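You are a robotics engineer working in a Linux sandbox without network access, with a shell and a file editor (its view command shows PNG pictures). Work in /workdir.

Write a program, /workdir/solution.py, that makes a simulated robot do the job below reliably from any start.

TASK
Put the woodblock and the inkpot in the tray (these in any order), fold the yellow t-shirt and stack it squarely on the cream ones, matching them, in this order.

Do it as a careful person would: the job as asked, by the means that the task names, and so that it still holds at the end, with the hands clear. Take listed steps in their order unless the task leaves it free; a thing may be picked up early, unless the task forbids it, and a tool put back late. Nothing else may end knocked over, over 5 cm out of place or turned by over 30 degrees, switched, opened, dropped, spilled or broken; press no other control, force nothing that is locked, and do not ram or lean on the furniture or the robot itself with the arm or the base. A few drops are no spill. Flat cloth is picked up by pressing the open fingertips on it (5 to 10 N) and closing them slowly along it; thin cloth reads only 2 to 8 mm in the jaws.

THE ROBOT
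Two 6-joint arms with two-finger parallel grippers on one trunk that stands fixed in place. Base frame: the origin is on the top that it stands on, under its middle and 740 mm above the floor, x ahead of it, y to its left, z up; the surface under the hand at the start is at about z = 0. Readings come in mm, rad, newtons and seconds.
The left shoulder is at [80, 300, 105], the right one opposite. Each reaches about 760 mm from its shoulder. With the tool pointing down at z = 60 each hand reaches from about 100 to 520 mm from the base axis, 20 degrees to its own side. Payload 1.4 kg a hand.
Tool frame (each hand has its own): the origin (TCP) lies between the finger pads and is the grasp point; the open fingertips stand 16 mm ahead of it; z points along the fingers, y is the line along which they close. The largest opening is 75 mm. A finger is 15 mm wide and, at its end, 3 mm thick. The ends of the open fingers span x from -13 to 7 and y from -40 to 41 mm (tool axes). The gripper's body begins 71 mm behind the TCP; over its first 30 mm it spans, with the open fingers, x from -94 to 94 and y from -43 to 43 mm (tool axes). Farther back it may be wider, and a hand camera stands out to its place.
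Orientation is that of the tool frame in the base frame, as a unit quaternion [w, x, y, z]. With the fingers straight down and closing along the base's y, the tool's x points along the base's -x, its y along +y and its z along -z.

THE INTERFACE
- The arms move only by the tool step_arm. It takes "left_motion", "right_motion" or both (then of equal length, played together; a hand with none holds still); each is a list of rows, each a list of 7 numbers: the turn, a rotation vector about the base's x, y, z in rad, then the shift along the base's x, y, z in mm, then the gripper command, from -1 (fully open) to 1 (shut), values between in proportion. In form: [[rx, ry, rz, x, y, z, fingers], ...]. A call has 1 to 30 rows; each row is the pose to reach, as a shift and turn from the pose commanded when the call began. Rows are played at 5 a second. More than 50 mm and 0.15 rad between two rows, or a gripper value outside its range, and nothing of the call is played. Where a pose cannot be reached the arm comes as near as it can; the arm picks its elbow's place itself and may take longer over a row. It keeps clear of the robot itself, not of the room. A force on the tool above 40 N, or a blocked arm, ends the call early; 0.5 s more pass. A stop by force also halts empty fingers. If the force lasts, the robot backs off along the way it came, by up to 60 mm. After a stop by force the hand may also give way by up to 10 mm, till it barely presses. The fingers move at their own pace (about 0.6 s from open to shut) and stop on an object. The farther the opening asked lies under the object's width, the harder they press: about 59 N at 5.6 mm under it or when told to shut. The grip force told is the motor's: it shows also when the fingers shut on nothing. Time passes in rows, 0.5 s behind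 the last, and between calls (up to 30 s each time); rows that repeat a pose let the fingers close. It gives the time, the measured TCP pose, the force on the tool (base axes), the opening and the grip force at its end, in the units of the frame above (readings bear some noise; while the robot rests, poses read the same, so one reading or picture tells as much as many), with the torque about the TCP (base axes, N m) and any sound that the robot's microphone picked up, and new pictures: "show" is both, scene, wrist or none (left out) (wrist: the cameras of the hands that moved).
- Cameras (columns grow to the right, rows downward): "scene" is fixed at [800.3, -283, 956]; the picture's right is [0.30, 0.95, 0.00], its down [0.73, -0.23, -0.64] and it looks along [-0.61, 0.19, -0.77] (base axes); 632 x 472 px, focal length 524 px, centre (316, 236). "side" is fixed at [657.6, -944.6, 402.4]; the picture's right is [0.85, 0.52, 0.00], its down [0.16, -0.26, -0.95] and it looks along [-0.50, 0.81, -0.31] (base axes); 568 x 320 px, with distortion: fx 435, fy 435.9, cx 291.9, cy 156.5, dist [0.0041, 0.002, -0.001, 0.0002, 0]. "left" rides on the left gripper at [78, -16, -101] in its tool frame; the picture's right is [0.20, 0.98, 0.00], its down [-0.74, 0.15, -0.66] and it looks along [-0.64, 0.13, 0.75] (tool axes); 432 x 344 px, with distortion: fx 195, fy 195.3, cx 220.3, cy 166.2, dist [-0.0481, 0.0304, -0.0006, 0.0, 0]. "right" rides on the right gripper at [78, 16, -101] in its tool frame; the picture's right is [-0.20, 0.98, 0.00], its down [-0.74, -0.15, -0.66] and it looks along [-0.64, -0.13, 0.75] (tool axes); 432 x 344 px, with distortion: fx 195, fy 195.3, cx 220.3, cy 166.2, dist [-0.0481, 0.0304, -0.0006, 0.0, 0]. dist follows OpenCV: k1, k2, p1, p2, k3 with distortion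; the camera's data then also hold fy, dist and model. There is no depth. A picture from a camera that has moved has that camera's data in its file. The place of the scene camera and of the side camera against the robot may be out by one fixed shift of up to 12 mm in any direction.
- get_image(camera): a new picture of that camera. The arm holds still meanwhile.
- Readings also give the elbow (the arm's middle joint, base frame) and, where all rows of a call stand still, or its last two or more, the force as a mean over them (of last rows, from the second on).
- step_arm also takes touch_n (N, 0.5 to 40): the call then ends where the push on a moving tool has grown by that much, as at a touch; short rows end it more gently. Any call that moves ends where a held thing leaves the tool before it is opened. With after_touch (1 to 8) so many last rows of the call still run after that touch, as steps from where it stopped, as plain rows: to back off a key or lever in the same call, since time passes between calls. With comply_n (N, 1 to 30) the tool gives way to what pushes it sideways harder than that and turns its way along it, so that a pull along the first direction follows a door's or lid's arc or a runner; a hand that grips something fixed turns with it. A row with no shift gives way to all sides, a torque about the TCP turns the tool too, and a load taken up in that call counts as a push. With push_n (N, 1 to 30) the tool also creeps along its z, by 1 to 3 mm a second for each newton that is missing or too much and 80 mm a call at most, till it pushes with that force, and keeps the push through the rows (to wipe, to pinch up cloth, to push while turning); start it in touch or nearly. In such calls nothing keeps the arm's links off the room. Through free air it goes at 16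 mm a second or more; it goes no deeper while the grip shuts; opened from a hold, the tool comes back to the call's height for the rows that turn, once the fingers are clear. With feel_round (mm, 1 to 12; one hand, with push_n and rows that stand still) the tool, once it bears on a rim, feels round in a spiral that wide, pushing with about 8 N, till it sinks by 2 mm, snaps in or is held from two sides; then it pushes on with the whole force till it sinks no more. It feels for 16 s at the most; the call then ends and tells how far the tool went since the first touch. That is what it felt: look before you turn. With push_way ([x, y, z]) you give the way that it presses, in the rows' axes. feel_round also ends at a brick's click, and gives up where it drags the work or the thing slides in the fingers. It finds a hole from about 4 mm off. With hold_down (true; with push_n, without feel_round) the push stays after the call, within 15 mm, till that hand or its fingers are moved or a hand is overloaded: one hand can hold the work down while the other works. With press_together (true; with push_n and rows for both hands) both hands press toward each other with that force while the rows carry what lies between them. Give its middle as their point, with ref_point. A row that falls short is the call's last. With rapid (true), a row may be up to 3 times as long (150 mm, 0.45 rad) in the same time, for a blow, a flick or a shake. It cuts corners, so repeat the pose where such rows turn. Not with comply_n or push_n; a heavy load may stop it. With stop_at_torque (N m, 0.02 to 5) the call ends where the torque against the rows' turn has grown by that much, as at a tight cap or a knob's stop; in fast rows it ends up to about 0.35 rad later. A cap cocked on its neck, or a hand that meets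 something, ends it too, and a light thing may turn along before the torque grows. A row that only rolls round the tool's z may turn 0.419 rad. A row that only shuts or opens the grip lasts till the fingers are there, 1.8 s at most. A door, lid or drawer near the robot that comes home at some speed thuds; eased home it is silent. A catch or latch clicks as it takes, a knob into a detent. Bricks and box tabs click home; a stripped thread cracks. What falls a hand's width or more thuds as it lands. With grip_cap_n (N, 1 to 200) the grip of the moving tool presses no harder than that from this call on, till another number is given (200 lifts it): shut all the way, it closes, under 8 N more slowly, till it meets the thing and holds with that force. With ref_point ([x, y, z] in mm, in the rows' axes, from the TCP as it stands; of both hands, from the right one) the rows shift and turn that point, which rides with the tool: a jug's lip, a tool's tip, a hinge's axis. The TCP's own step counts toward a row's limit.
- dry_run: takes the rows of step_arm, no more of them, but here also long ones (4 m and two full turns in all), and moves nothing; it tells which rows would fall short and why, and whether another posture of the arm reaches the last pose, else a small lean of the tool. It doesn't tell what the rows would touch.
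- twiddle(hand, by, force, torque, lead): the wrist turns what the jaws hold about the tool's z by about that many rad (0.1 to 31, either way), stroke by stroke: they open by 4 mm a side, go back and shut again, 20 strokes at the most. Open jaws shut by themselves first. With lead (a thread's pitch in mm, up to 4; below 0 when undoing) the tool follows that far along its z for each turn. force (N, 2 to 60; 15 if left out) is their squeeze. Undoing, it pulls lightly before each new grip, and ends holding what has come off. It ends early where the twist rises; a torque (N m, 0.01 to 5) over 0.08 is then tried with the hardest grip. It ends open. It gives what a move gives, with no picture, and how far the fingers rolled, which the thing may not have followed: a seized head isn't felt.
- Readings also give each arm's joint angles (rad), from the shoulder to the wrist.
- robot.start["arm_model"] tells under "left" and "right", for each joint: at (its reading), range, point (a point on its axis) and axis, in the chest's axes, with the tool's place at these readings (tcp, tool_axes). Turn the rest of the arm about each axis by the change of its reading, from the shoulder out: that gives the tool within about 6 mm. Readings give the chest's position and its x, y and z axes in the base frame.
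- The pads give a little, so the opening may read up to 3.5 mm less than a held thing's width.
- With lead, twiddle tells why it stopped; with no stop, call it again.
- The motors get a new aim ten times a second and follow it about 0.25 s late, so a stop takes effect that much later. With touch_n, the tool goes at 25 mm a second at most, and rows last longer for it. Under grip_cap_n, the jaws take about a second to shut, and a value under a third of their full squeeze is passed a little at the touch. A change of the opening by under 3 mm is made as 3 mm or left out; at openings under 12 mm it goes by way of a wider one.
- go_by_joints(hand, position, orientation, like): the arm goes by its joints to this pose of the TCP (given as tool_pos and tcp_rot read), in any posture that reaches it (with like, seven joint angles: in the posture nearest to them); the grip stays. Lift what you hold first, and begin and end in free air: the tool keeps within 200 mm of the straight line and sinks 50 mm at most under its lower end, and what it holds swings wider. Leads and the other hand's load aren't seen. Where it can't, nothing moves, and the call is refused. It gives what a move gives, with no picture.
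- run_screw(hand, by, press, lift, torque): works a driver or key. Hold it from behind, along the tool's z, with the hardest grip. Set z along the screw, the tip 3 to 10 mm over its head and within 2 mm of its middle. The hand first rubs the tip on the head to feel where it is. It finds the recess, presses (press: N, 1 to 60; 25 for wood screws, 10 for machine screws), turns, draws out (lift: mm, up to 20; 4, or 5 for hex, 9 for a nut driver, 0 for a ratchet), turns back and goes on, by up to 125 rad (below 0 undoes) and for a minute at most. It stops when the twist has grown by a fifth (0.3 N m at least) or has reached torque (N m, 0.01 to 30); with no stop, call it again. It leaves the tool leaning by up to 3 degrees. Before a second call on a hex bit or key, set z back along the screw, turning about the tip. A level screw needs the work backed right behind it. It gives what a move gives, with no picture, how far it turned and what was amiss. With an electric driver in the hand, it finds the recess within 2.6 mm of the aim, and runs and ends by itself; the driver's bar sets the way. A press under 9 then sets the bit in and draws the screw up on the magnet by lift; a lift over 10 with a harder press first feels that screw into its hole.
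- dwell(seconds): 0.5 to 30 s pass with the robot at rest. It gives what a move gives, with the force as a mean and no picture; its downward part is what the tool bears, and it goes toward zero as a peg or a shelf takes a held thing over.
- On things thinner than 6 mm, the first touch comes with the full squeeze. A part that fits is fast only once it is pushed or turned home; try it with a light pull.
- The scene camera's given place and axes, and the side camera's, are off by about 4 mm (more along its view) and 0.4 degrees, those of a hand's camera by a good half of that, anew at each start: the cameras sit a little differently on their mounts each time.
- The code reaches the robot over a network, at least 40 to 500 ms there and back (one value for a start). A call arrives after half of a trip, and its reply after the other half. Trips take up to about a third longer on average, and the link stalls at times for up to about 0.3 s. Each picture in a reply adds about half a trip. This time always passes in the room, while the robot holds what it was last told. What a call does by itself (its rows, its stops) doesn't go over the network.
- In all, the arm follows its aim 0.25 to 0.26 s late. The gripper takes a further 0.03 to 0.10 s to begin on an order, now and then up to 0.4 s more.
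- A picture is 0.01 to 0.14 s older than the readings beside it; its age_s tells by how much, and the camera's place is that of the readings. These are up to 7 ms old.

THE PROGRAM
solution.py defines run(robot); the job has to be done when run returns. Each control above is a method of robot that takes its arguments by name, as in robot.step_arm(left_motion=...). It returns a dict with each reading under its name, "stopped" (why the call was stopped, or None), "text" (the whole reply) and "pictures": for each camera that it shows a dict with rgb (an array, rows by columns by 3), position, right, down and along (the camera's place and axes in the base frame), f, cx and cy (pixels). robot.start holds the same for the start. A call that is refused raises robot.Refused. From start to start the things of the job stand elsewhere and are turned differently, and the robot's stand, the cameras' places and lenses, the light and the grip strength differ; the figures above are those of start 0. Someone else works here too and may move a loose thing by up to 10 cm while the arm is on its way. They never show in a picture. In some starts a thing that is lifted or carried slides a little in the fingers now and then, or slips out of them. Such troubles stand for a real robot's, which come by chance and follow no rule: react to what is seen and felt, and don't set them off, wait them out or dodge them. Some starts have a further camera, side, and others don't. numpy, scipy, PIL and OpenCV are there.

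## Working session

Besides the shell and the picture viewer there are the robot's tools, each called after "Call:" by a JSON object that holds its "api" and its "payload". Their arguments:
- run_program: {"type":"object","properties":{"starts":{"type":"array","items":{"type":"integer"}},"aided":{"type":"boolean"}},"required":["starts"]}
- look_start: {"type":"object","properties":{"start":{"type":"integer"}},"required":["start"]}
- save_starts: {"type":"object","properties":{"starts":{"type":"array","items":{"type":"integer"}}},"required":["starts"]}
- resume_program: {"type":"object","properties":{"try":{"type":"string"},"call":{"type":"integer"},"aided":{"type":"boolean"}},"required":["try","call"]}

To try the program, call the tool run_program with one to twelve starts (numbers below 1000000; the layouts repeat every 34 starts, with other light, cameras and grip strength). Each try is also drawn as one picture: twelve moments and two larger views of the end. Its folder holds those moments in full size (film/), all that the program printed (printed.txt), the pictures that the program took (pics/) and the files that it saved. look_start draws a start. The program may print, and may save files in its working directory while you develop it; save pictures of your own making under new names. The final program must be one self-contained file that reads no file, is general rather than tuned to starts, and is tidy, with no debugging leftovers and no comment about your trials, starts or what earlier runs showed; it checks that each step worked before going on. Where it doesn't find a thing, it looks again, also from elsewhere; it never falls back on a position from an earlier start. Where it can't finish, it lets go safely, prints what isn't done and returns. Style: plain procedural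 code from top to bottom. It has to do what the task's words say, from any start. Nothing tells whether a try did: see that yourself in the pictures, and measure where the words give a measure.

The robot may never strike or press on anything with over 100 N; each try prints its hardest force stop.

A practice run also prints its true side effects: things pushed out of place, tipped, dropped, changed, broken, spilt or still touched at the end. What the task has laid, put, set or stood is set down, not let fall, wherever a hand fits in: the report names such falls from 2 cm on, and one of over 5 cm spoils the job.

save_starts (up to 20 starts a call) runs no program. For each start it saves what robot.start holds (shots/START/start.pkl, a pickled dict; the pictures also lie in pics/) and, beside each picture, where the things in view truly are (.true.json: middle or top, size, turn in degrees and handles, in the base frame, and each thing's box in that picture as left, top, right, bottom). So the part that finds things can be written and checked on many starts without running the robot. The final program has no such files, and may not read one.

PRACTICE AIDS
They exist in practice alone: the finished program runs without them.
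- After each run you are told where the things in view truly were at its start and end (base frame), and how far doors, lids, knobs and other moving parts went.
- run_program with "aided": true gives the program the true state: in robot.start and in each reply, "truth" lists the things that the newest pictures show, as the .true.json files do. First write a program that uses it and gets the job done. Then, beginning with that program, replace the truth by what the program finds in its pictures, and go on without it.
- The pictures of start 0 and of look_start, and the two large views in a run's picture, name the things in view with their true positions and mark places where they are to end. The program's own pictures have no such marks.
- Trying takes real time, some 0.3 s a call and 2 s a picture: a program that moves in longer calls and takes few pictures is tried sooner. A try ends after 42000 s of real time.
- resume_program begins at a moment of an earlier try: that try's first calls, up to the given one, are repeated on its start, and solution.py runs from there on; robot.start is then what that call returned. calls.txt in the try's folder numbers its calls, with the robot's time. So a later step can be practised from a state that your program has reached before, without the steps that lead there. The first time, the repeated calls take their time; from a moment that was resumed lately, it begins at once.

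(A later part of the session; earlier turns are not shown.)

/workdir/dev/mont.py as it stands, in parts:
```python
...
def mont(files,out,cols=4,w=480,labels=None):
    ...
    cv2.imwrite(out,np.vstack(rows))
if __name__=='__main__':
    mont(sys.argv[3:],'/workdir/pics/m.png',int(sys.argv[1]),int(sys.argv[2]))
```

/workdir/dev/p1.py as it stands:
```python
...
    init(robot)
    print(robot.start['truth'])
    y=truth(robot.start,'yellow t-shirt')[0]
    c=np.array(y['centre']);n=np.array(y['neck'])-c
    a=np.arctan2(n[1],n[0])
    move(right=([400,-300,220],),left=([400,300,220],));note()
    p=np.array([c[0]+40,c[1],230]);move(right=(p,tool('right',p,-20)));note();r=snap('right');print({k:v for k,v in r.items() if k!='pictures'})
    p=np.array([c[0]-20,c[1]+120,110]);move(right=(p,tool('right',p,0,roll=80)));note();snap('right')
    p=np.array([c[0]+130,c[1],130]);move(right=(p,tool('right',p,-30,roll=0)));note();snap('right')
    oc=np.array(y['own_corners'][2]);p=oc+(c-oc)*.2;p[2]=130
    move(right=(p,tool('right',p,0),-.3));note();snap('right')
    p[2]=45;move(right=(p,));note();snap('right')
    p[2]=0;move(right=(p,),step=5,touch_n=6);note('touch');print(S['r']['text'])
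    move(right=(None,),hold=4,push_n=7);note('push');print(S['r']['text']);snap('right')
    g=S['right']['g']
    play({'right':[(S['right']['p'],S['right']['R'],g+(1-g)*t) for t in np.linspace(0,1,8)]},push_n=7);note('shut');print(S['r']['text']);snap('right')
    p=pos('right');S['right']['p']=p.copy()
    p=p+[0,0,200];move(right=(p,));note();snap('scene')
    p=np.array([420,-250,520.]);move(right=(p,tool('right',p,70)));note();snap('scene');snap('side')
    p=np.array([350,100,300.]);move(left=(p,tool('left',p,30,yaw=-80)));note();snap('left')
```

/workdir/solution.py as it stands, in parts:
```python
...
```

View /workdir/pics/m.png

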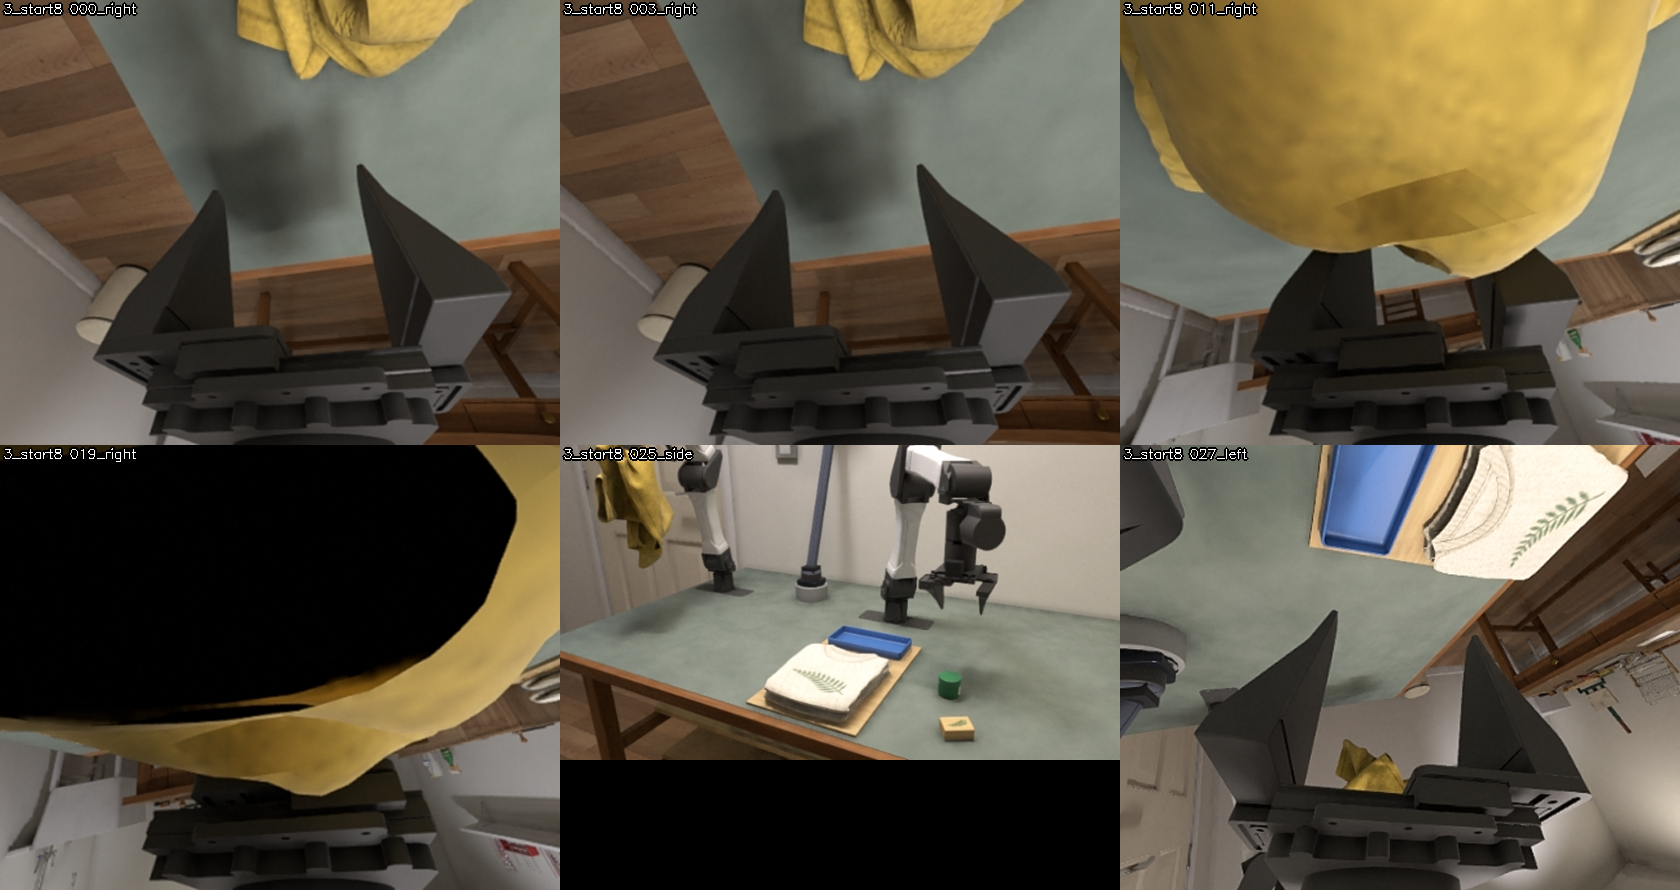

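```bash
cd /workdir; cat > dev/util.py <<'E'
import pickle,json,numpy as np,cv2
def proj(p,P):
    d=np.asarray(P,float)-np.array(p['position']);x=d@p['right'];y=d@p['down'];z=d@p['along']
    x,y=x/z,y/z
    if p.get('dist') is not None:
        k1,k2,p1,p2,k3=p['dist'];r=x*x+y*y;s=1+k1*r+k2*r*r+k3*r**3
        x,y=x*s+2*p1*x*y+p2*(r+2*x*x),y*s+p1*(r+2*y*y)+2*p2*x*y
    return np.stack([p['f']*x+p['cx'],p.get('fy',p['f'])*y+p['cy']],-1)
def start(i): return pickle.load(open(f'/workdir/shots/{i}/start.pkl','rb'))
def things(i):
    T={}
    for c in ['side','left','right','scene']:
        for x in json.load(open(f'/workdir/shots/{i}/pics/000_{c}.true.json'))['things']:
            n=x['name']
            if n=='tray' and 'top' in x: n='traytop'
            if n.startswith('folded'): n='cream%d'%(x['centre'][2]>30)
            T[n]=x
    return T
def load(f):
    p=json.load(open(f[:-4]+'.json'));p['rgb']=cv2.imread(f)[...,::-1].copy()
    for k in ('position','right','down','along'):p[k]=np.array(p[k])
    return p
E
python3 - <<'E'
import sys;sys.path.insert(0,'dev')
from util import *;from mont import mont
ims=[];lab=[]
for i,c in [(0,'scene'),(3,'scene'),(22,'scene'),(15,'scene'),(21,'scene'),(23,'scene'),(26,'scene'),(33,'scene'),(8,'scene')]:
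    p=start(i)['pictures'][c];y=things(i)['yellow t-shirt']
    u=proj(p,y['centre']);s=np.linalg.norm(p['position']-y['centre'])/p['f'];h=160/s
    k=280/h;M=np.array([[k,0,280-k*u[0]],[0,k,280-k*u[1]]])
    im=cv2.warpAffine(p['rgb'][...,::-1].copy(),M,(560,560),flags=cv2.INTER_LANCZOS4)
    for n,P in zip('ABCDN',y['own_corners']+[y['neck']]):
        q=(M@[*proj(p,P),1]).astype(int);cv2.circle(im,tuple(map(int,q)),3,(255,0,0),-1);cv2.putText(im,n,tuple(map(int,q+5)),0,.6,(255,0,0),2)
    ims.append(im);lab.append(str(i))
mont(ims,'pics/m.png',3,560,lab)
E
```

```text
(no output)
```

View /workdir/pics/m.png

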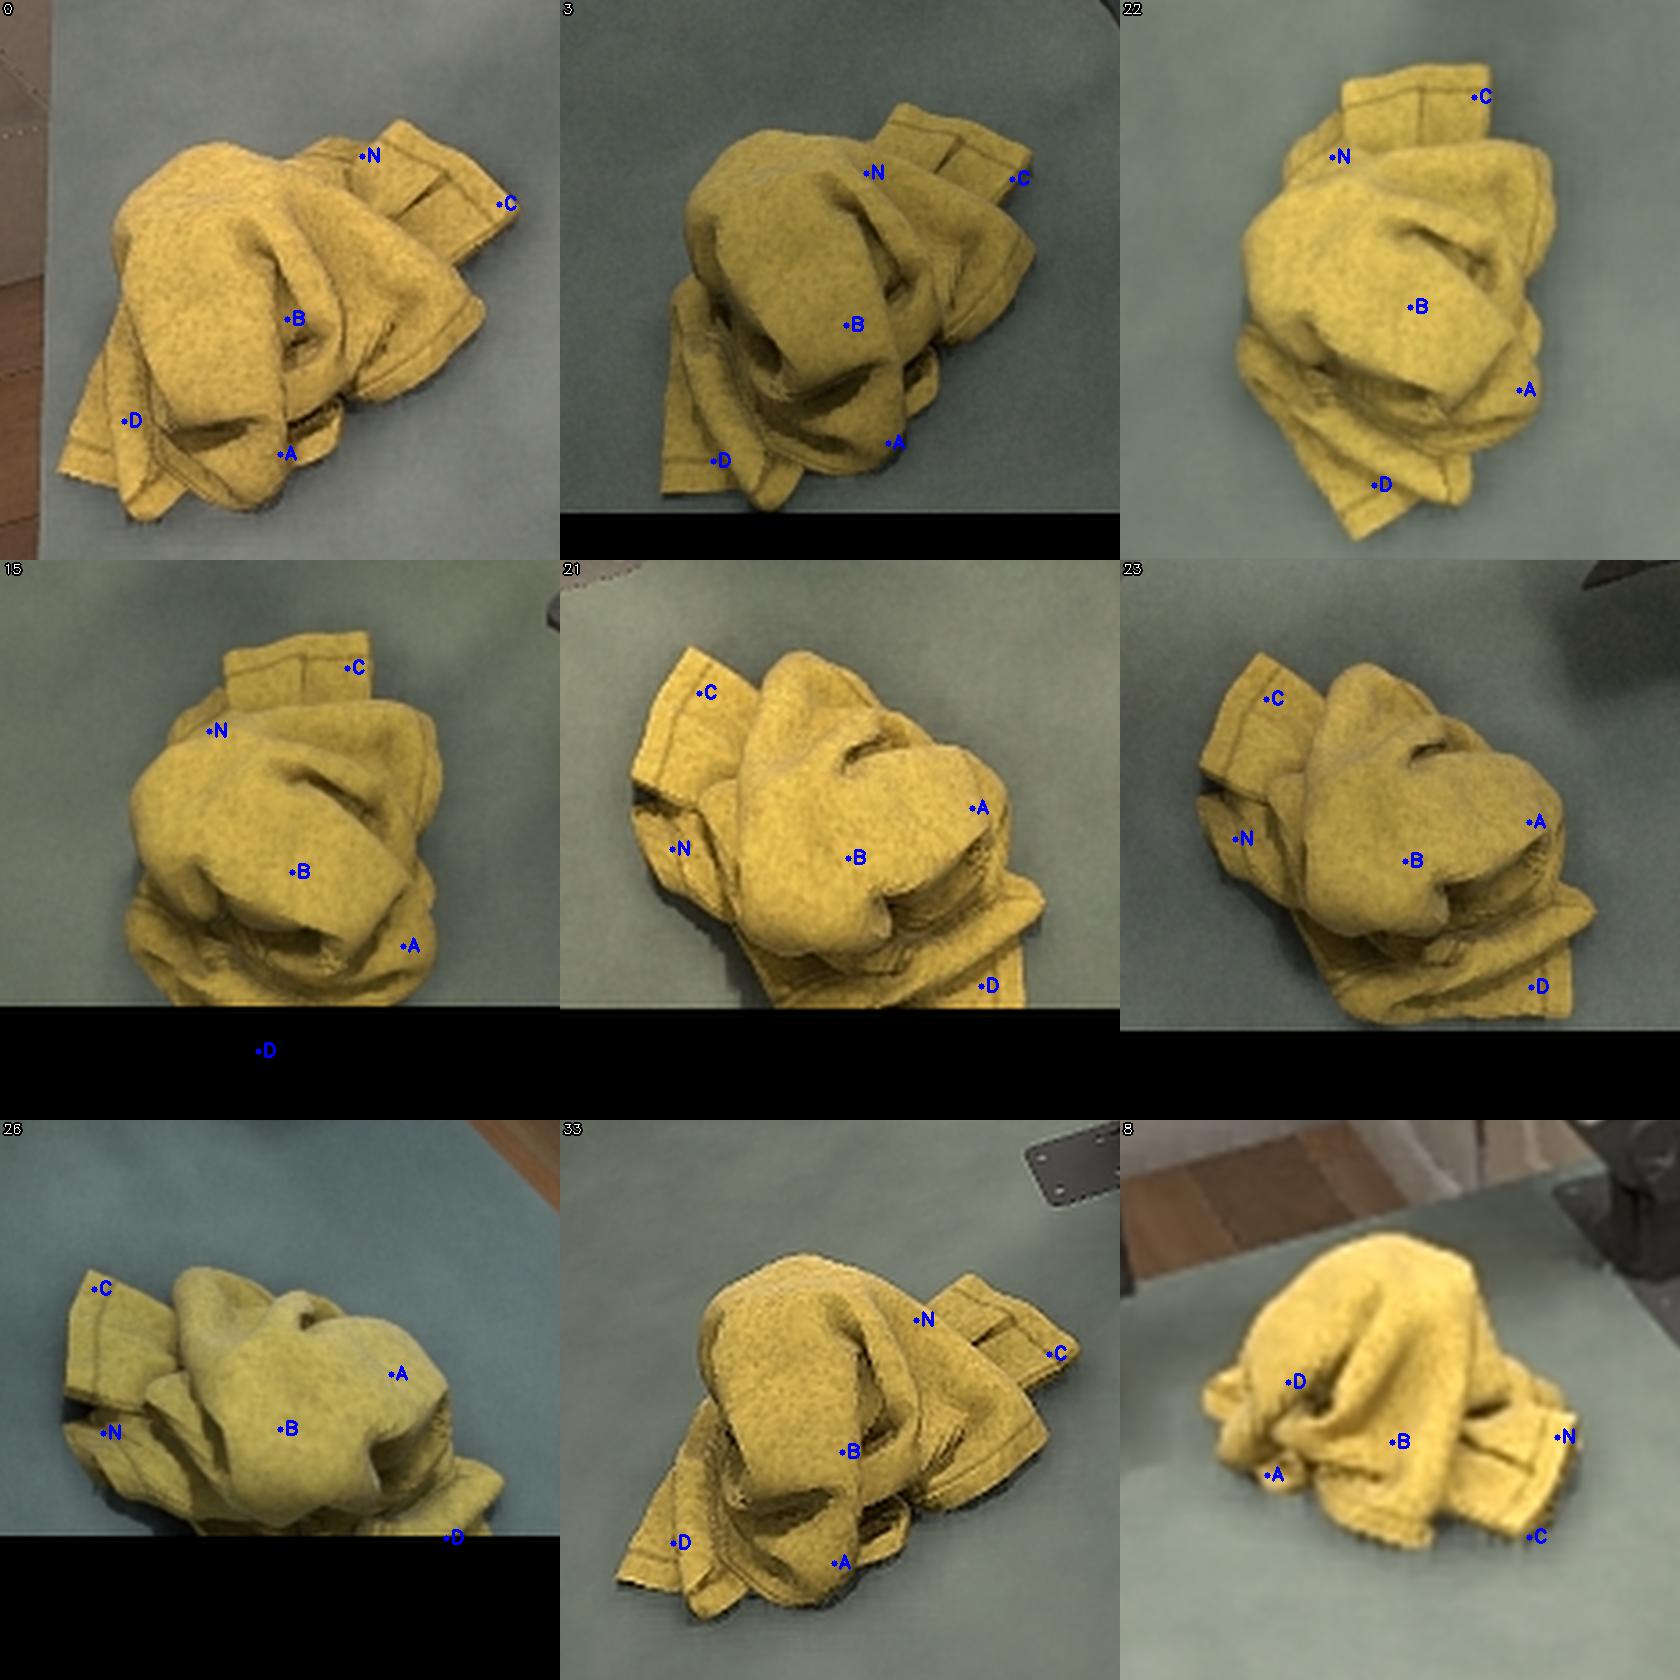

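```bash
cd /workdir; python3 - <<'E'
import sys;sys.path.insert(0,'dev')
from util import *;from mont import mont
U,V=np.meshgrid(np.arange(-170,170,.5),np.arange(-170,170,.5),indexing='ij')
ims=[]
for i in range(34):
    p=start(i)['pictures']['scene'];y=things(i)['yellow t-shirt']
    c=np.array(y['centre']);oc=np.array(y['own_corners']);d=oc[2]-oc[3];a=np.arctan2(d[1],d[0])-np.arctan2(-145,144)
    P=np.stack([c[0]+U*np.cos(a)-V*np.sin(a),c[1]+U*np.sin(a)+V*np.cos(a),3+0*U],-1)
    uv=proj(p,P).astype(np.float32)
    im=cv2.remap(p['rgb'][...,::-1].copy(),uv[...,0],uv[...,1],cv2.INTER_CUBIC).astype(float)
    im[im.sum(2)==0]=np.nan
    ims.append(im)
    if i==22: one=np.nan_to_num(im).astype(np.uint8)
m=np.nanmedian(ims,0).astype(np.uint8)
for im in (m,one):
  for k in range(-150,151,50):
    q=(k+170)*2;cv2.line(im,(0,q),(680,q),(255,255,255));cv2.line(im,(q,0),(q,680),(255,255,255));cv2.putText(im,'u%d'%k,(0,q-2),0,.4,(0,0,255));cv2.putText(im,'v%d'%k,(q,10),0,.4,(0,0,255))
cv2.imwrite('pics/m.png',np.hstack([m,one]))
E
cat > dev/kin.py <<'E'
import numpy as np
from scipy.spatial.transform import Rotation as Rot
DOWN = np.array([[-1.,0,0],[0,1,0],[0,0,-1]])
BASE = {'left':np.array([60.,300.,0]),'right':np.array([60.,-300.,0])}
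SIGN = {'left':-1,'right':1}
L1,L2,L3,TZ,TX,KNEE=264.0,252.3,74.1,166.3,44.0,0.240
LIM=np.array([[-2.58,2.58],[-1.536,2.059],[.035,3.054],[-1.536,1.536],[-1.536,1.536],[-2.059,2.059]])
def Rz(a): c,s=np.cos(a),np.sin(a);return np.array([[c,-s,0],[s,c,0],[0,0,1]])
def Ry(a): c,s=np.cos(a),np.sin(a);return np.array([[c,0,s],[0,1,0],[-s,0,c]])
def Rx(a): c,s=np.cos(a),np.sin(a);return np.array([[1,0,0],[0,c,-s],[0,s,c]])
def fk(h,q):
    a2=q[1];a3=q[1]+q[2]-KNEE;a4=q[1]+q[2]+q[3]+np.pi/2
    r=20+L1*np.sin(a2)+L2*np.sin(a3)+L3*np.sin(a4-np.pi/2);z=105+L1*np.cos(a2)+L2*np.cos(a3)+L3*np.cos(a4-np.pi/2)
    R=Rz(q[0])@Ry(a4-np.pi/2)@Rx(q[4])@Rz(q[5])
    return BASE[h]+Rz(q[0])@[r,0,z]+R@[TX,0,TZ],R
def ik(h,p,R):
    w=p-R@[TX,0,TZ]-BASE[h]
    q0=np.arctan2(w[1],w[0]);M=Rz(-q0)@R
    a4=np.arctan2(M[0,2],M[2,2]);a4+=2*np.pi*(a4<-1)
    q4=np.arcsin(np.clip(-M[1,2],-1,1));q5=np.arctan2(M[1,0],M[1,1])
    r=np.hypot(w[0],w[1])-20-L3*np.sin(a4);z=w[2]-105-L3*np.cos(a4)
    d=np.hypot(r,z);c=(d*d-L1*L1-L2*L2)/(2*L1*L2)
    b=np.arccos(np.clip(c,-1,1))
    q1=np.arctan2(r,z)-np.arctan2(L2*np.sin(b),L1+L2*np.cos(b))
    q=np.array([q0,q1,b+KNEE,a4-q1-b-KNEE,q4,q5])
    return q,min(np.min(q-LIM[:,0]),np.min(LIM[:,1]-q),(L1+L2-d)/100)
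E
python3 - <<'E'
import sys;sys.path.insert(0,'/workdir/dev')
from kin import *;from util import *
import re
for i in (0,1,8):
    s=start(i)
    for h in BASE:
        q=s[h+'_tcp_rot'];R=Rot.from_quat([*q[1:],q[0]]).as_matrix();p=np.array(s[h+'_tool_pos'])
        a,m=ik(h,p,R);print(a.round(3),round(m,2),s[h+'_joint angles'],(fk(h,a)[0]-p).round(2))
a,m=ik('right',np.array([339.0,-179.1,29.4]),Rot.from_quat([0.426,0.889,-0.022,0.169]).as_matrix());print(a.round(3),[0.429, 0.063, 0.0, 2.138, 0.752, 1.859, 1.297])
E
```

```text
[-0.007  0.446  1.373  1.335  0.006 -0.007] 0.2 [0.007, 0.447, 0.0, 1.374, 1.333, 1.564, 0.007] [-0.  0.  0.]
[ 0.007  0.465  1.279  1.428 -0.006  0.005] 0.11 [0.007, 0.466, 0.0, 1.279, 1.428, 1.564, 0.005] [0. 0. 0.]
[ 0.968  0.402  1.393  1.328 -0.008  0.964] 0.21 [-0.969, 0.401, 0.0, 1.393, 1.328, 1.58, -0.963] [0. 0. 0.]
[ 0.007  0.463  1.276  1.434 -0.004  0.011] 0.1 [0.007, 0.463, 0.0, 1.278, 1.431, 1.567, 0.01] [ 0.  0. -0.]
[ 1.072  0.376  1.43   1.318 -0.01   1.069] 0.22 [-1.073, 0.375, 0.0, 1.431, 1.318, 1.58, -1.07] [-0.  0. -0.]
[ 0.006  0.461  1.283  1.422 -0.008  0.006] 0.11 [0.007, 0.461, 0.0, 1.283, 1.422, 1.564, 0.007] [0. 0. 0.]
[0.431 0.062 2.138 0.754 0.288 1.297] [0.429, 0.063, 0.0, 2.138, 0.752, 1.859, 1.297]
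```

View /workdir/pics/m.png

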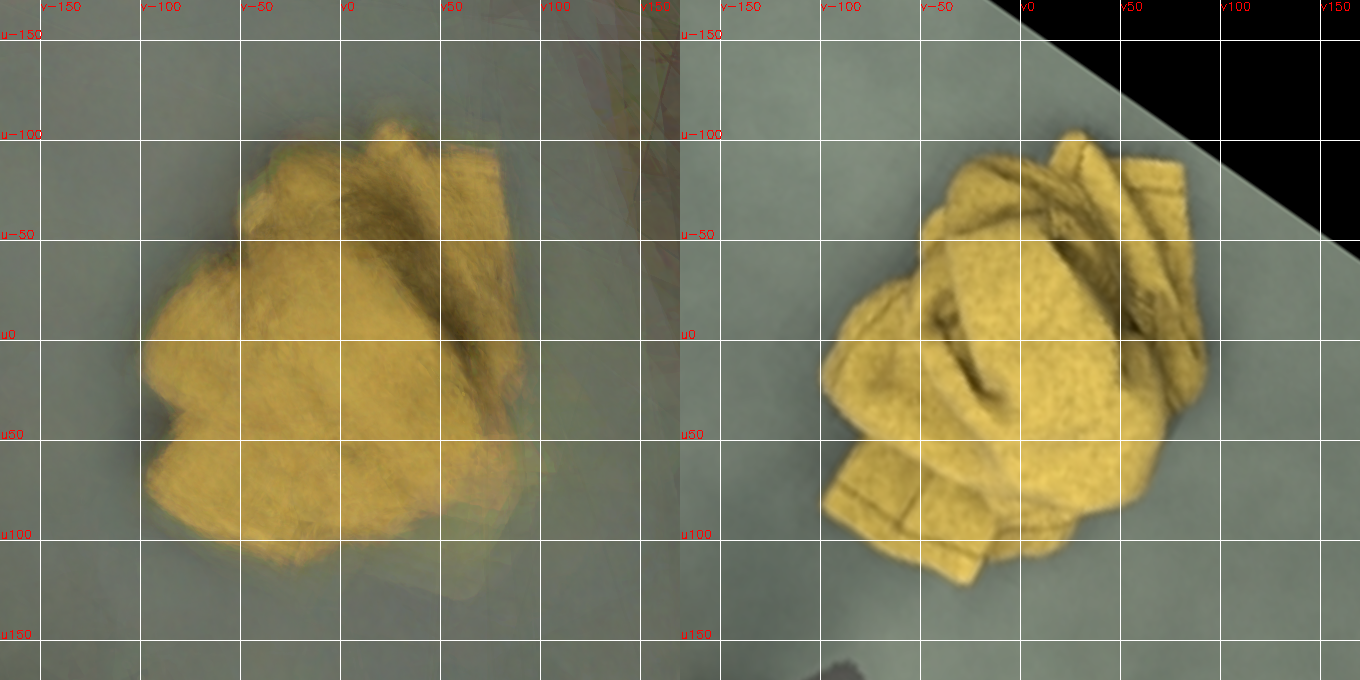

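```bash
cd /workdir; cat > dev/lib1.py <<'E'
import cv2, time, pickle, os
S = {}
T0=time.time()
def quat_R(q): return Rot.from_quat([q[1],q[2],q[3],q[0]]).as_matrix()
def tool(yaw,tilt=0): return Rz(np.radians(yaw))@Ry(-np.radians(tilt))@DOWN
def azim(h,p): return np.degrees(np.arctan2(p[1]-BASE[h][1],p[0]-BASE[h][0]))
def fit(h,p,R,m=.05):
    a=np.radians(azim(h,p));ax=np.array([np.sin(a),-np.cos(a),0])
    for d in range(0,111,1):
        for s in (1,-1):
            Q=Rot.from_rotvec(ax*s*np.radians(d)).as_matrix()@R
            if ik(h,p,Q)[1]>=m: return Q
    return None
def init(robot):
    S['robot']=robot; S['r']=robot.start; S['log']=[]; S['truth']={}
    keep(robot.start,'start',None)
    for h in BASE:
        S[h]=dict(p=np.array(robot.start[h+'_tool_pos'],float),R=quat_R(robot.start[h+'_tcp_rot']),g=-1. if robot.start[h+'_grip_width']>60 else 1.)
        S[h]['W']=S[h]['R']
def keep(r,tag,args):
    for x in r.get('truth') or []: S['truth'][x['name']]=x
    q={k:v for k,v in r.items() if k!='pictures'};q['cams']={c:{k:v for k,v in p.items() if k!='rgb'} for c,p in (r.get('pictures') or {}).items()}
    S['log'].append(dict(tag=tag,args=args,r=q,wall=time.time(),cmd={h:dict(S[h]) for h in BASE if h in S}))
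    with open('log.pkl','wb') as f: pickle.dump(S['log'],f)
def pos(h): return np.array(S['r'][h+'_tool_pos'],float)
def ori(h): return quat_R(S['r'][h+'_tcp_rot'])
def play(paths,tag='',**kw):
    n=max(len(v) for v in paths.values())
    for k in range(0,n,30):
        a={};big=False
        for h,v in paths.items():
            v=(v+[v[-1]]*(n-len(v)))[k:k+30]
            a[h+'_motion']=[[*map(float,Rot.from_matrix(R@S[h]['R'].T).as_rotvec()),*map(float,p-S[h]['p']),float(g)] for p,R,g in v]
            for (p0,R0,_),(p1,R1,_) in zip([(S[h]['p'],S[h]['R'],0)]+v,v):
                big|=np.linalg.norm(p1-p0)>49.5 or Rot.from_matrix(R1@R0.T).magnitude()>.148
            S[h].update(p=v[-1][0].copy(),R=v[-1][1],g=v[-1][2])
        a.update(kw)
        if big:a['rapid']=True
        if k+30<n:a.pop('show',None)
        r=S['r']=S['robot'].step_arm(**a)
        bad=r['stopped'] or 'out of reach' in r['text']
        if bad:
            print('STOP',tag,[l for l in r['text'].split('\n') if ': [' not in l and '_' not in l[:12]])
            for h in paths: S[h].update(p=pos(h),R=ori(h),W=ori(h))
        keep(r,tag,a)
        if bad: break
    return S['r']
def rows(h,way,step,turn):
    """way: list of (p,R,g) waypoints; returns per-segment needed row counts and a sampler"""
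    out=[];p0,W0,g0=S[h]['p'],S[h]['W'],S[h]['g']
    for p,W,g in way:
        out.append((p0,W0,g0,p0 if p is None else np.array(p,float),W0 if W is None else W,g0 if g is None else g))
        p0,W0,g0=out[-1][3:]
    return out
def sample(h,seg,t):
    p0,W0,g0,p1,W1,g1=seg
    q0,q1=ik(h,p0,W0)[0],ik(h,p1,W1)[0]
    p=p0+(p1-p0)*t
    # turn relative to the arm's plane so that the wrist never goes the long way round
    A0,A1=Rz(-np.radians(azim(h,p0)))@W0@DOWN.T,Rz(-np.radians(azim(h,p1)))@W1@DOWN.T
    a,b=Rot.from_matrix(A0).as_rotvec(),Rot.from_matrix(A1).as_rotvec()
    W=Rz(np.radians(azim(h,p)))@Rot.from_rotvec(a+(b-a)*t).as_matrix()@DOWN
    for _ in range(60):
        R=fit(h,p,W)
        if R is not None: break
        d=p-BASE[h]-[0,0,105];p=p-d/np.linalg.norm(d)*(8 if np.linalg.norm(d)>400 else -8)
    else: raise RuntimeError('no pose %s %s'%(h,p))
    return p,R,g0+(g1-g0)*t
def move(tag='',step=70,turn=.3,hold=0,left=None,right=None,**kw):
    ways={h:rows(h,[(list(x)+[None,None])[:3] for x in (w if isinstance(w,list) else [w])],step,turn) for h,w in (('left',left),('right',right)) if w is not None}
    paths={h:[] for h in ways}
    for k in range(max(len(w) for w in ways.values())):
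        segs={h:w[k] for h,w in ways.items() if k<len(w)}
        last={h:paths[h][-1] if paths[h] else (S[h]['p'],S[h]['R'],0) for h in segs}
        st=step[k] if isinstance(step,list) else step
        n=int(max(1,*[np.ceil(np.linalg.norm(s[3]-s[0])/st) for s in segs.values()]))
        while True:
            new={h:[sample(h,s,(i+1)/n) for i in range(n)] for h,s in segs.items()}
            worst=max(Rot.from_matrix(b[1]@a[1].T).magnitude() for h in new for a,b in zip([last[h]]+new[h],new[h]))
            if worst<=turn or n>25: break
            n=max(n+1,int(n*worst/turn))
        for h in ways: paths[h]+=new[h] if h in new else [paths[h][-1]]*n
    for h in ways: paths[h]+=[paths[h][-1]]*hold;S[h]['W']=ways[h][-1][4]
    return play(paths,tag,**kw)
def grasp_pose(h,p,close):
    """close: heading (deg) of the line along which the fingers close"""
    best=None
    for flip in (0,180):
        for d in range(-90,91,10):
            for t in range(-20,36,5):
                yaw=close-90+flip+d;R=tool(yaw,t)
                q,m=ik(h,np.array([p[0],p[1],10.]),R)
                if m<.08 or ik(h,np.array([p[0],p[1],50.]),R)[1]<.05 or abs(q[5])>1.9: continue
                c=abs(d)+.7*abs(t)+8*abs(q[5])
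                if best is None or c<best[0]: best=(c,yaw,t)
    return best and ((best[1]+180)%360-180,best[2])
def gw(w): return 1-w/37.5
def pinch(tag,hands,force=7,n=5,**kw):
    play({h:[(S[h]['p'],S[h]['R'],S[h]['g'])]*4+[(S[h]['p'],S[h]['R'],S[h]['g']+(1-S[h]['g'])*(k+1)/n) for k in range(n)] for h in hands},tag,push_n=force,push_way=[0,0,-1],**kw)
    for h in hands: S[h]['p'][2]=pos(h)[2]-4
    print(tag,[(h,pos(h),S['r'][h+'_grip_width'],S['r'][h+'_force']) for h in hands])
def snap(c,tag=''):
    r=S['robot'].get_image(camera=c);keep(r,tag,c);return r
def shirt():
    y=S['truth']['yellow t-shirt'];return np.array(y['centre']),np.array(y['own_corners']),np.array(y['neck'])
E
cat > dev/p2.py <<'E'
CAMS={8:591,10:604,29:864,1:674,19:710,0:800,22:416,6:735,15:620,17:810,28:838,24:873}
def run(robot):
    init(robot)
    me=min(CAMS,key=lambda k:abs(CAMS[k]-robot.start['pictures']['scene']['position'][0]));k=list(CAMS).index(me)
    c,oc,nk=shirt();d=oc[2]-oc[3];a=np.arctan2(d[1],d[0])-np.arctan2(-145,144);ad=np.degrees(a)
    H=lambda u,v,z:np.array([c[0],c[1],0])+Rz(a)@[u,v,z]
    b=S['truth']['stock board'];edge=b['centre'][1]-110-180*abs(np.cos(np.radians(b['yaw'])))
    wide=[50,40,60][k%3]
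    C=H(72,-78,0);D=H(-78,72,0);up=lambda p,z:np.array([p[0],p[1],z],float)
    print('me',me,'wide',wide,'edge',edge)
    park=np.array([300,150,200.])
    move('look',left=[(up(S['left']['p'],200),),(park,tool(-30))],right=[(up(S['right']['p'],230),),(up(c,260)*[1,1,1]-40*(up(c,0)-BASE['right'])/np.linalg.norm(up(c,0)-BASE['right']),tool(azim('right',c)))],step=100,show='both')
    outC=ad-30;outD=ad+180
    if me not in (8,10,29,1):
        yaw,t=grasp_pose('right',C,outC+90)
        move('toC',right=[(up(C,150),tool(yaw,t),gw(wide)),(up(C,32),)],hold=1,show='wrist')
        pinch('pinchC0',['right'],show='wrist')
        tgt=np.array([220,min(edge-70,-130) if me!=19 else -100,0]);turn=(90-outC+180)%360-180
        print('turn',turn,yaw,t)
        z=[60,150,250][k%3]
        y2=np.clip((yaw+turn-azim('right',tgt)+180)%360-180,-105,105)+azim('right',tgt);turn=y2-yaw
        move('dragC',right=[(up(C,z),),(up(tgt,z)-[0,50,0],),(up(tgt,24),tool(y2,0))],step=50,show='scene')
        move('letC',right=[(None,None,gw(40)),(None,),(up(tgt,160),),([260,-380,260],tool(-40),-1)],show='both')
        outC+=turn
        c,oc,nk=shirt()
        C=up(oc[2],0)
        if np.linalg.norm(oc[3,:2]-D[:2])>32:
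            print('D moved',oc[3]-D);v=oc[3]-c;outD=np.degrees(np.arctan2(v[1],v[0]));D=up(oc[3],0)
    yl,tl=grasp_pose('left',C,outC+90) or (azim('left',C),35);yr,tr=grasp_pose('right',D,outD+90)
    print('grasps',yl,tl,yr,tr,outC,outD)
    move('toCD',left=[(up(C,170),tool(yl,tl),gw(wide)),(up(C,32),)],right=[(up(D,170),tool(yr,tr),gw(wide)),(up(D,32),)],hold=1,show='wrist')
    pinch('pinchCD',['left','right'],show='both')
    yL=min(edge-40,50)
    mid=max(yL-200,-250)
    L=lambda x,s,z:np.array([x,mid+s/2,z]);Rr=lambda x,s,z:np.array([x,mid-s/2,z])
    move('lift',left=[(up(C,150),),(L(430,330,520),tool(-50,60))],right=[(up(D,150),),(Rr(430,330,520),tool(-10,60))],step=50,hold=3,show='both')
    snap('side')
    c,oc,nk=shirt();span=np.linalg.norm(oc[2]-nk)+np.linalg.norm(oc[3]-nk);print('span',span,oc,nk,S['r']['left_grip_width'],S['r']['right_grip_width'])
    span=float(np.clip(span+10,330,560))
    move('stretch',left=(L(430,span,520),),right=(Rr(430,span,520),),step=25,hold=2,show='both')
    snap('side')
    c,oc,nk=shirt();print('span',np.linalg.norm(oc[2]-nk)+np.linalg.norm(oc[3]-nk),oc,nk)
    if k%2:
        move('shake',left=[(L(430,span-30,z),) for z in (420,540,420,520)],right=[(Rr(430,span-30,z),) for z in (420,540,420,520)],step=130,turn=.44,hold=2,show='scene')
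    mid=yL-span/2
    xe=S['truth'].get('purple block',{'centre':[350]})['centre'][0]+180
    x0=xe+(40 if k%4<2 else -30);z0=150 if k%4<2 else 400
    way=[(x0,480),(x0,z0),(180,70),(135,26)] if k%4<2 else [(x0,500),(x0,z0),(180,70),(135,26)]
    move('lay',left=[(L(x,span,z),tool(azim('left',L(x,span,z)),0 if z<100 else 40)) for x,z in way],right=[(Rr(x,span,z),tool(azim('right',Rr(x,span,z)),0 if z<100 else 40)) for x,z in way],step=[70,70,45,30],show='both')
    move('let',left=[(None,None,gw(50)),(None,),(L(135,span,180),),([250,200,250],tool(-30))],right=[(None,None,gw(50)),(None,),(Rr(135,span,180),),([200,mid-100,380],tool(azim('right',[300,mid-100]),10))],show='both')
    snap('side');print(shirt())
E
cat dev/kin.py dev/lib1.py dev/p2.py > solution.py
cat > dev/fake.py <<'E'
"""kinematic stand-in for the robot: checks rows, reach and the row limits"""
import sys,os,pickle,json,numpy as np,time
sys.path.insert(0,'/workdir/dev')
from kin import *;import util
class Fake:
    class Refused(Exception): pass
    def __init__(s,i):
        s.start=util.start(i);s.start['truth']=[x for c in ('side','scene') for x in json.load(open(f'/workdir/shots/{i}/pics/000_{c}.true.json'))['things']]
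        s.c={};s.t=0;s.n=0
        for h in BASE:
            q=s.start[h+'_tcp_rot'];s.c[h]=(np.array(s.start[h+'_tool_pos']),Rot.from_quat([*q[1:],q[0]]).as_matrix(),-1)
    def rep(s):
        r=dict(s.start);r['time_s']=s.t
        for h,(p,R,g) in s.c.items():
            q=Rot.from_matrix(R).as_quat();r[h+'_tool_pos']=list(p);r[h+'_tcp_rot']=[q[3],*q[:3]];r[h+'_grip_width']=max(4,37.5*(1-g))
        return r
    def get_image(s,camera): s.t+=.3;return s.rep()
    def step_arm(s,left_motion=None,right_motion=None,rapid=False,push_n=None,**kw):
        s.n+=1
        if left_motion and right_motion: assert len(left_motion)==len(right_motion)
        for h,m in (('left',left_motion),('right',right_motion)):
            if not m: continue
            assert 1<=len(m)<=30 and not(rapid and push_n)
            p0,R0,_=s.c[h];lp,lR=p0,R0;k=3 if rapid else 1;lq=ik(h,p0,R0)[0]
            for row in m:
                p=p0+row[3:6];R=Rot.from_rotvec(row[:3]).as_matrix()@R0
                assert np.linalg.norm(p-lp)<=50*k and Rot.from_matrix(R@lR.T).magnitude()<=.15*k and abs(row[6])<=1,(h,s.n,np.linalg.norm(p-lp),Rot.from_matrix(R@lR.T).magnitude(),row[6])
                q,mg=ik(h,p,R)
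                if mg<0: print('UNREACH',s.n,h,p.round(),q.round(2))
                if np.abs(q-lq).max()>.6: print('JUMP',s.n,h,p.round(),(q-lq).round(2))
                cam=p+R@[78,16 if h=='right' else -16,-101]
                if cam[2]<40: print('CAMLOW',s.n,h,cam.round())
                lp,lR,lq=p,R,q
            if push_n: lp=np.array([lp[0],lp[1],16.])
            s.c[h]=(lp,lR,m[-1][6])
        s.t+=len(left_motion or right_motion)*.2+.8
        return s.rep()
if __name__=='__main__':
    src=open('/workdir/solution.py').read();os.makedirs('/tmp/fk',exist_ok=True);os.chdir('/tmp/fk')
    for i in map(int,sys.argv[1:]):
        g={};exec(compile(src,'solution.py','exec'),g);f=Fake(i);t=time.time()
        pr=print;g['print']=lambda *a,**k:None if os.environ.get('Q') else pr(*a,**k)
        g['run'](f);print('start',i,'time',round(f.t,1),'calls',f.n,'cpu',round(time.time()-t,1))
E
Q=1 python3 dev/fake.py 8 10 29 1 19 0 22 6 15 17 28 24
```

```text
start 8 time 20.9 calls 7 cpu 0.2
start 10 time 23.3 calls 8 cpu 0.2
start 29 time 21.1 calls 7 cpu 0.2
start 1 time 23.5 calls 8 cpu 0.2
start 19 time 31.5 calls 11 cpu 0.3
CAMLOW 6 left [ 198. -340.   32.]
CAMLOW 6 left [ 197. -337.  -31.]
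CAMLOW 6 left [ 197. -337.  -31.]
CAMLOW 7 left [ 197. -337.  -31.]
CAMLOW 7 left [ 197. -337.  -31.]
CAMLOW 7 left [ 197. -337.  -31.]
CAMLOW 7 left [ 197. -337.  -31.]
CAMLOW 7 left [ 197. -337.  -31.]
CAMLOW 7 left [ 197. -337.  -31.]
CAMLOW 7 left [ 197. -337.  -31.]
CAMLOW 7 left [ 197. -337.  -31.]
CAMLOW 7 left [ 197. -337.  -31.]
CAMLOW 8 left [ 197. -337.   -1.]
CAMLOW 8 left [ 198. -340.   39.]
start 0 time 36.1 calls 12 cpu 0.5
CAMLOW 6 left [ 134. -329.  -17.]
CAMLOW 6 left [ 134. -329.  -17.]
CAMLOW 7 left [ 134. -329.  -17.]
CAMLOW 7 left [ 134. -329.  -17.]
CAMLOW 7 left [ 134. -329.  -17.]
CAMLOW 7 left [ 134. -329.  -17.]
CAMLOW 7 left [ 134. -329.  -17.]
CAMLOW 7 left [ 134. -329.  -17.]
CAMLOW 7 left [ 134. -329.  -17.]
CAMLOW 7 left [ 134. -329.  -17.]
CAMLOW 7 left [ 134. -329.  -17.]
CAMLOW 8 left [ 134. -330.   11.]
start 22 time 32.3 calls 11 cpu 0.5
CAMLOW 6 left [ 142. -371.   18.]
CAMLOW 6 left [ 139. -350.  -30.]
CAMLOW 6 left [ 139. -350.  -30.]
CAMLOW 7 left [ 139. -350.  -30.]
CAMLOW 7 left [ 139. -350.  -30.]
CAMLOW 7 left [ 139. -350.  -30.]
CAMLOW 7 left [ 139. -350.  -30.]
CAMLOW 7 left [ 139. -350.  -30.]
CAMLOW 7 left [ 139. -350.  -30.]
CAMLOW 7 left [ 139. -350.  -30.]
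CAMLOW 7 left [ 139. -350.  -30.]
CAMLOW 7 left [ 139. -350.  -30.]
CAMLOW 8 left [ 140. -356.   -8.]
CAMLOW 8 left [ 141. -364.   30.]
start 6 time 35.7 calls 12 cpu 0.6
CAMLOW 6 left [ 216. -282.    2.]
CAMLOW 6 left [ 216. -282.    2.]
CAMLOW 7 left [ 216. -282.    2.]
CAMLOW 7 left [ 216. -282.    2.]
CAMLOW 7 left [ 216. -282.    2.]
CAMLOW 7 left [ 216. -282.    2.]
CAMLOW 7 left [ 216. -282.    2.]
CAMLOW 7 left [ 216. -282.    2.]
CAMLOW 7 left [ 216. -282.    2.]
CAMLOW 7 left [ 216. -282.    2.]
CAMLOW 7 left [ 216. -282.    2.]
CAMLOW 8 left [ 216. -282.   30.]
start 15 time 32.1 calls 11 cpu 0.3
CAMLOW 6 left [ 144. -360.   25.]
CAMLOW 6 left [ 144. -358.  -38.]
CAMLOW 6 left [ 144. -358.  -38.]
CAMLOW 7 left [ 144. -358.  -38.]
CAMLOW 7 left [ 144. -358.  -38.]
CAMLOW 7 left [ 144. -358.  -38.]
CAMLOW 7 left [ 144. -358.  -38.]
CAMLOW 7 left [ 144. -358.  -38.]
CAMLOW 7 left [ 144. -358.  -38.]
CAMLOW 7 left [ 144. -358.  -38.]
CAMLOW 7 left [ 144. -358.  -38.]
CAMLOW 7 left [ 144. -358.  -38.]
CAMLOW 8 left [ 144. -358.  -10.]
CAMLOW 8 left [ 144. -361.   32.]
UNREACH 8 right [ 361. -508.  401.] [-0.65  0.28  0.42  1.55 -0.17 -0.27]
start 17 time 34.3 calls 12 cpu 0.5
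CAMLOW 6 left [ 154. -307.   -5.]
CAMLOW 6 left [ 154. -307.   -5.]
CAMLOW 7 left [ 154. -307.   -5.]
CAMLOW 7 left [ 154. -307.   -5.]
CAMLOW 7 left [ 154. -307.   -5.]
CAMLOW 7 left [ 154. -307.   -5.]
CAMLOW 7 left [ 154. -307.   -5.]
CAMLOW 7 left [ 154. -307.   -5.]
CAMLOW 7 left [ 154. -307.   -5.]
CAMLOW 7 left [ 154. -307.   -5.]
CAMLOW 7 left [ 154. -307.   -5.]
CAMLOW 8 left [ 154. -307.   23.]
start 28 time 31.5 calls 11 cpu 0.3
CAMLOW 6 left [ 130. -294.    6.]
CAMLOW 6 left [ 130. -294.    6.]
CAMLOW 7 left [ 130. -294.    6.]
CAMLOW 7 left [ 130. -294.    6.]
CAMLOW 7 left [ 130. -294.    6.]
CAMLOW 7 left [ 130. -294.    6.]
CAMLOW 7 left [ 130. -294.    6.]
CAMLOW 7 left [ 130. -294.    6.]
CAMLOW 7 left [ 130. -294.    6.]
CAMLOW 7 left [ 130. -294.    6.]
CAMLOW 7 left [ 130. -294.    6.]
CAMLOW 8 left [ 130. -295.   32.]
start 24 time 34.9 calls 12 cpu 0.4
```

```bash
cd /workdir; python3 - <<'E'
s=open('dev/p2.py').read()
s=s.replace("    yl,tl=grasp_pose('left',C,outC+90) or (azim('left',C),35);","    if not grasp_pose('left',C,outC+90) or not grasp_pose('right',D,outD+90): print('unreachable',C,D);return\n    yl,tl=grasp_pose('left',C,outC+90);")
open('dev/p2.py','w').write(s)
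E
cat dev/kin.py dev/lib1.py dev/p2.py > solution.py; Q=1 python3 dev/fake.py 8 10 29 1 19 0 | tail
```

```text
start 8 time 20.9 calls 7 cpu 0.3
start 10 time 23.3 calls 8 cpu 0.3
start 29 time 21.1 calls 7 cpu 0.2
start 1 time 23.5 calls 8 cpu 0.3
start 19 time 12.0 calls 5 cpu 0.1
start 0 time 12.8 calls 5 cpu 0.1
```

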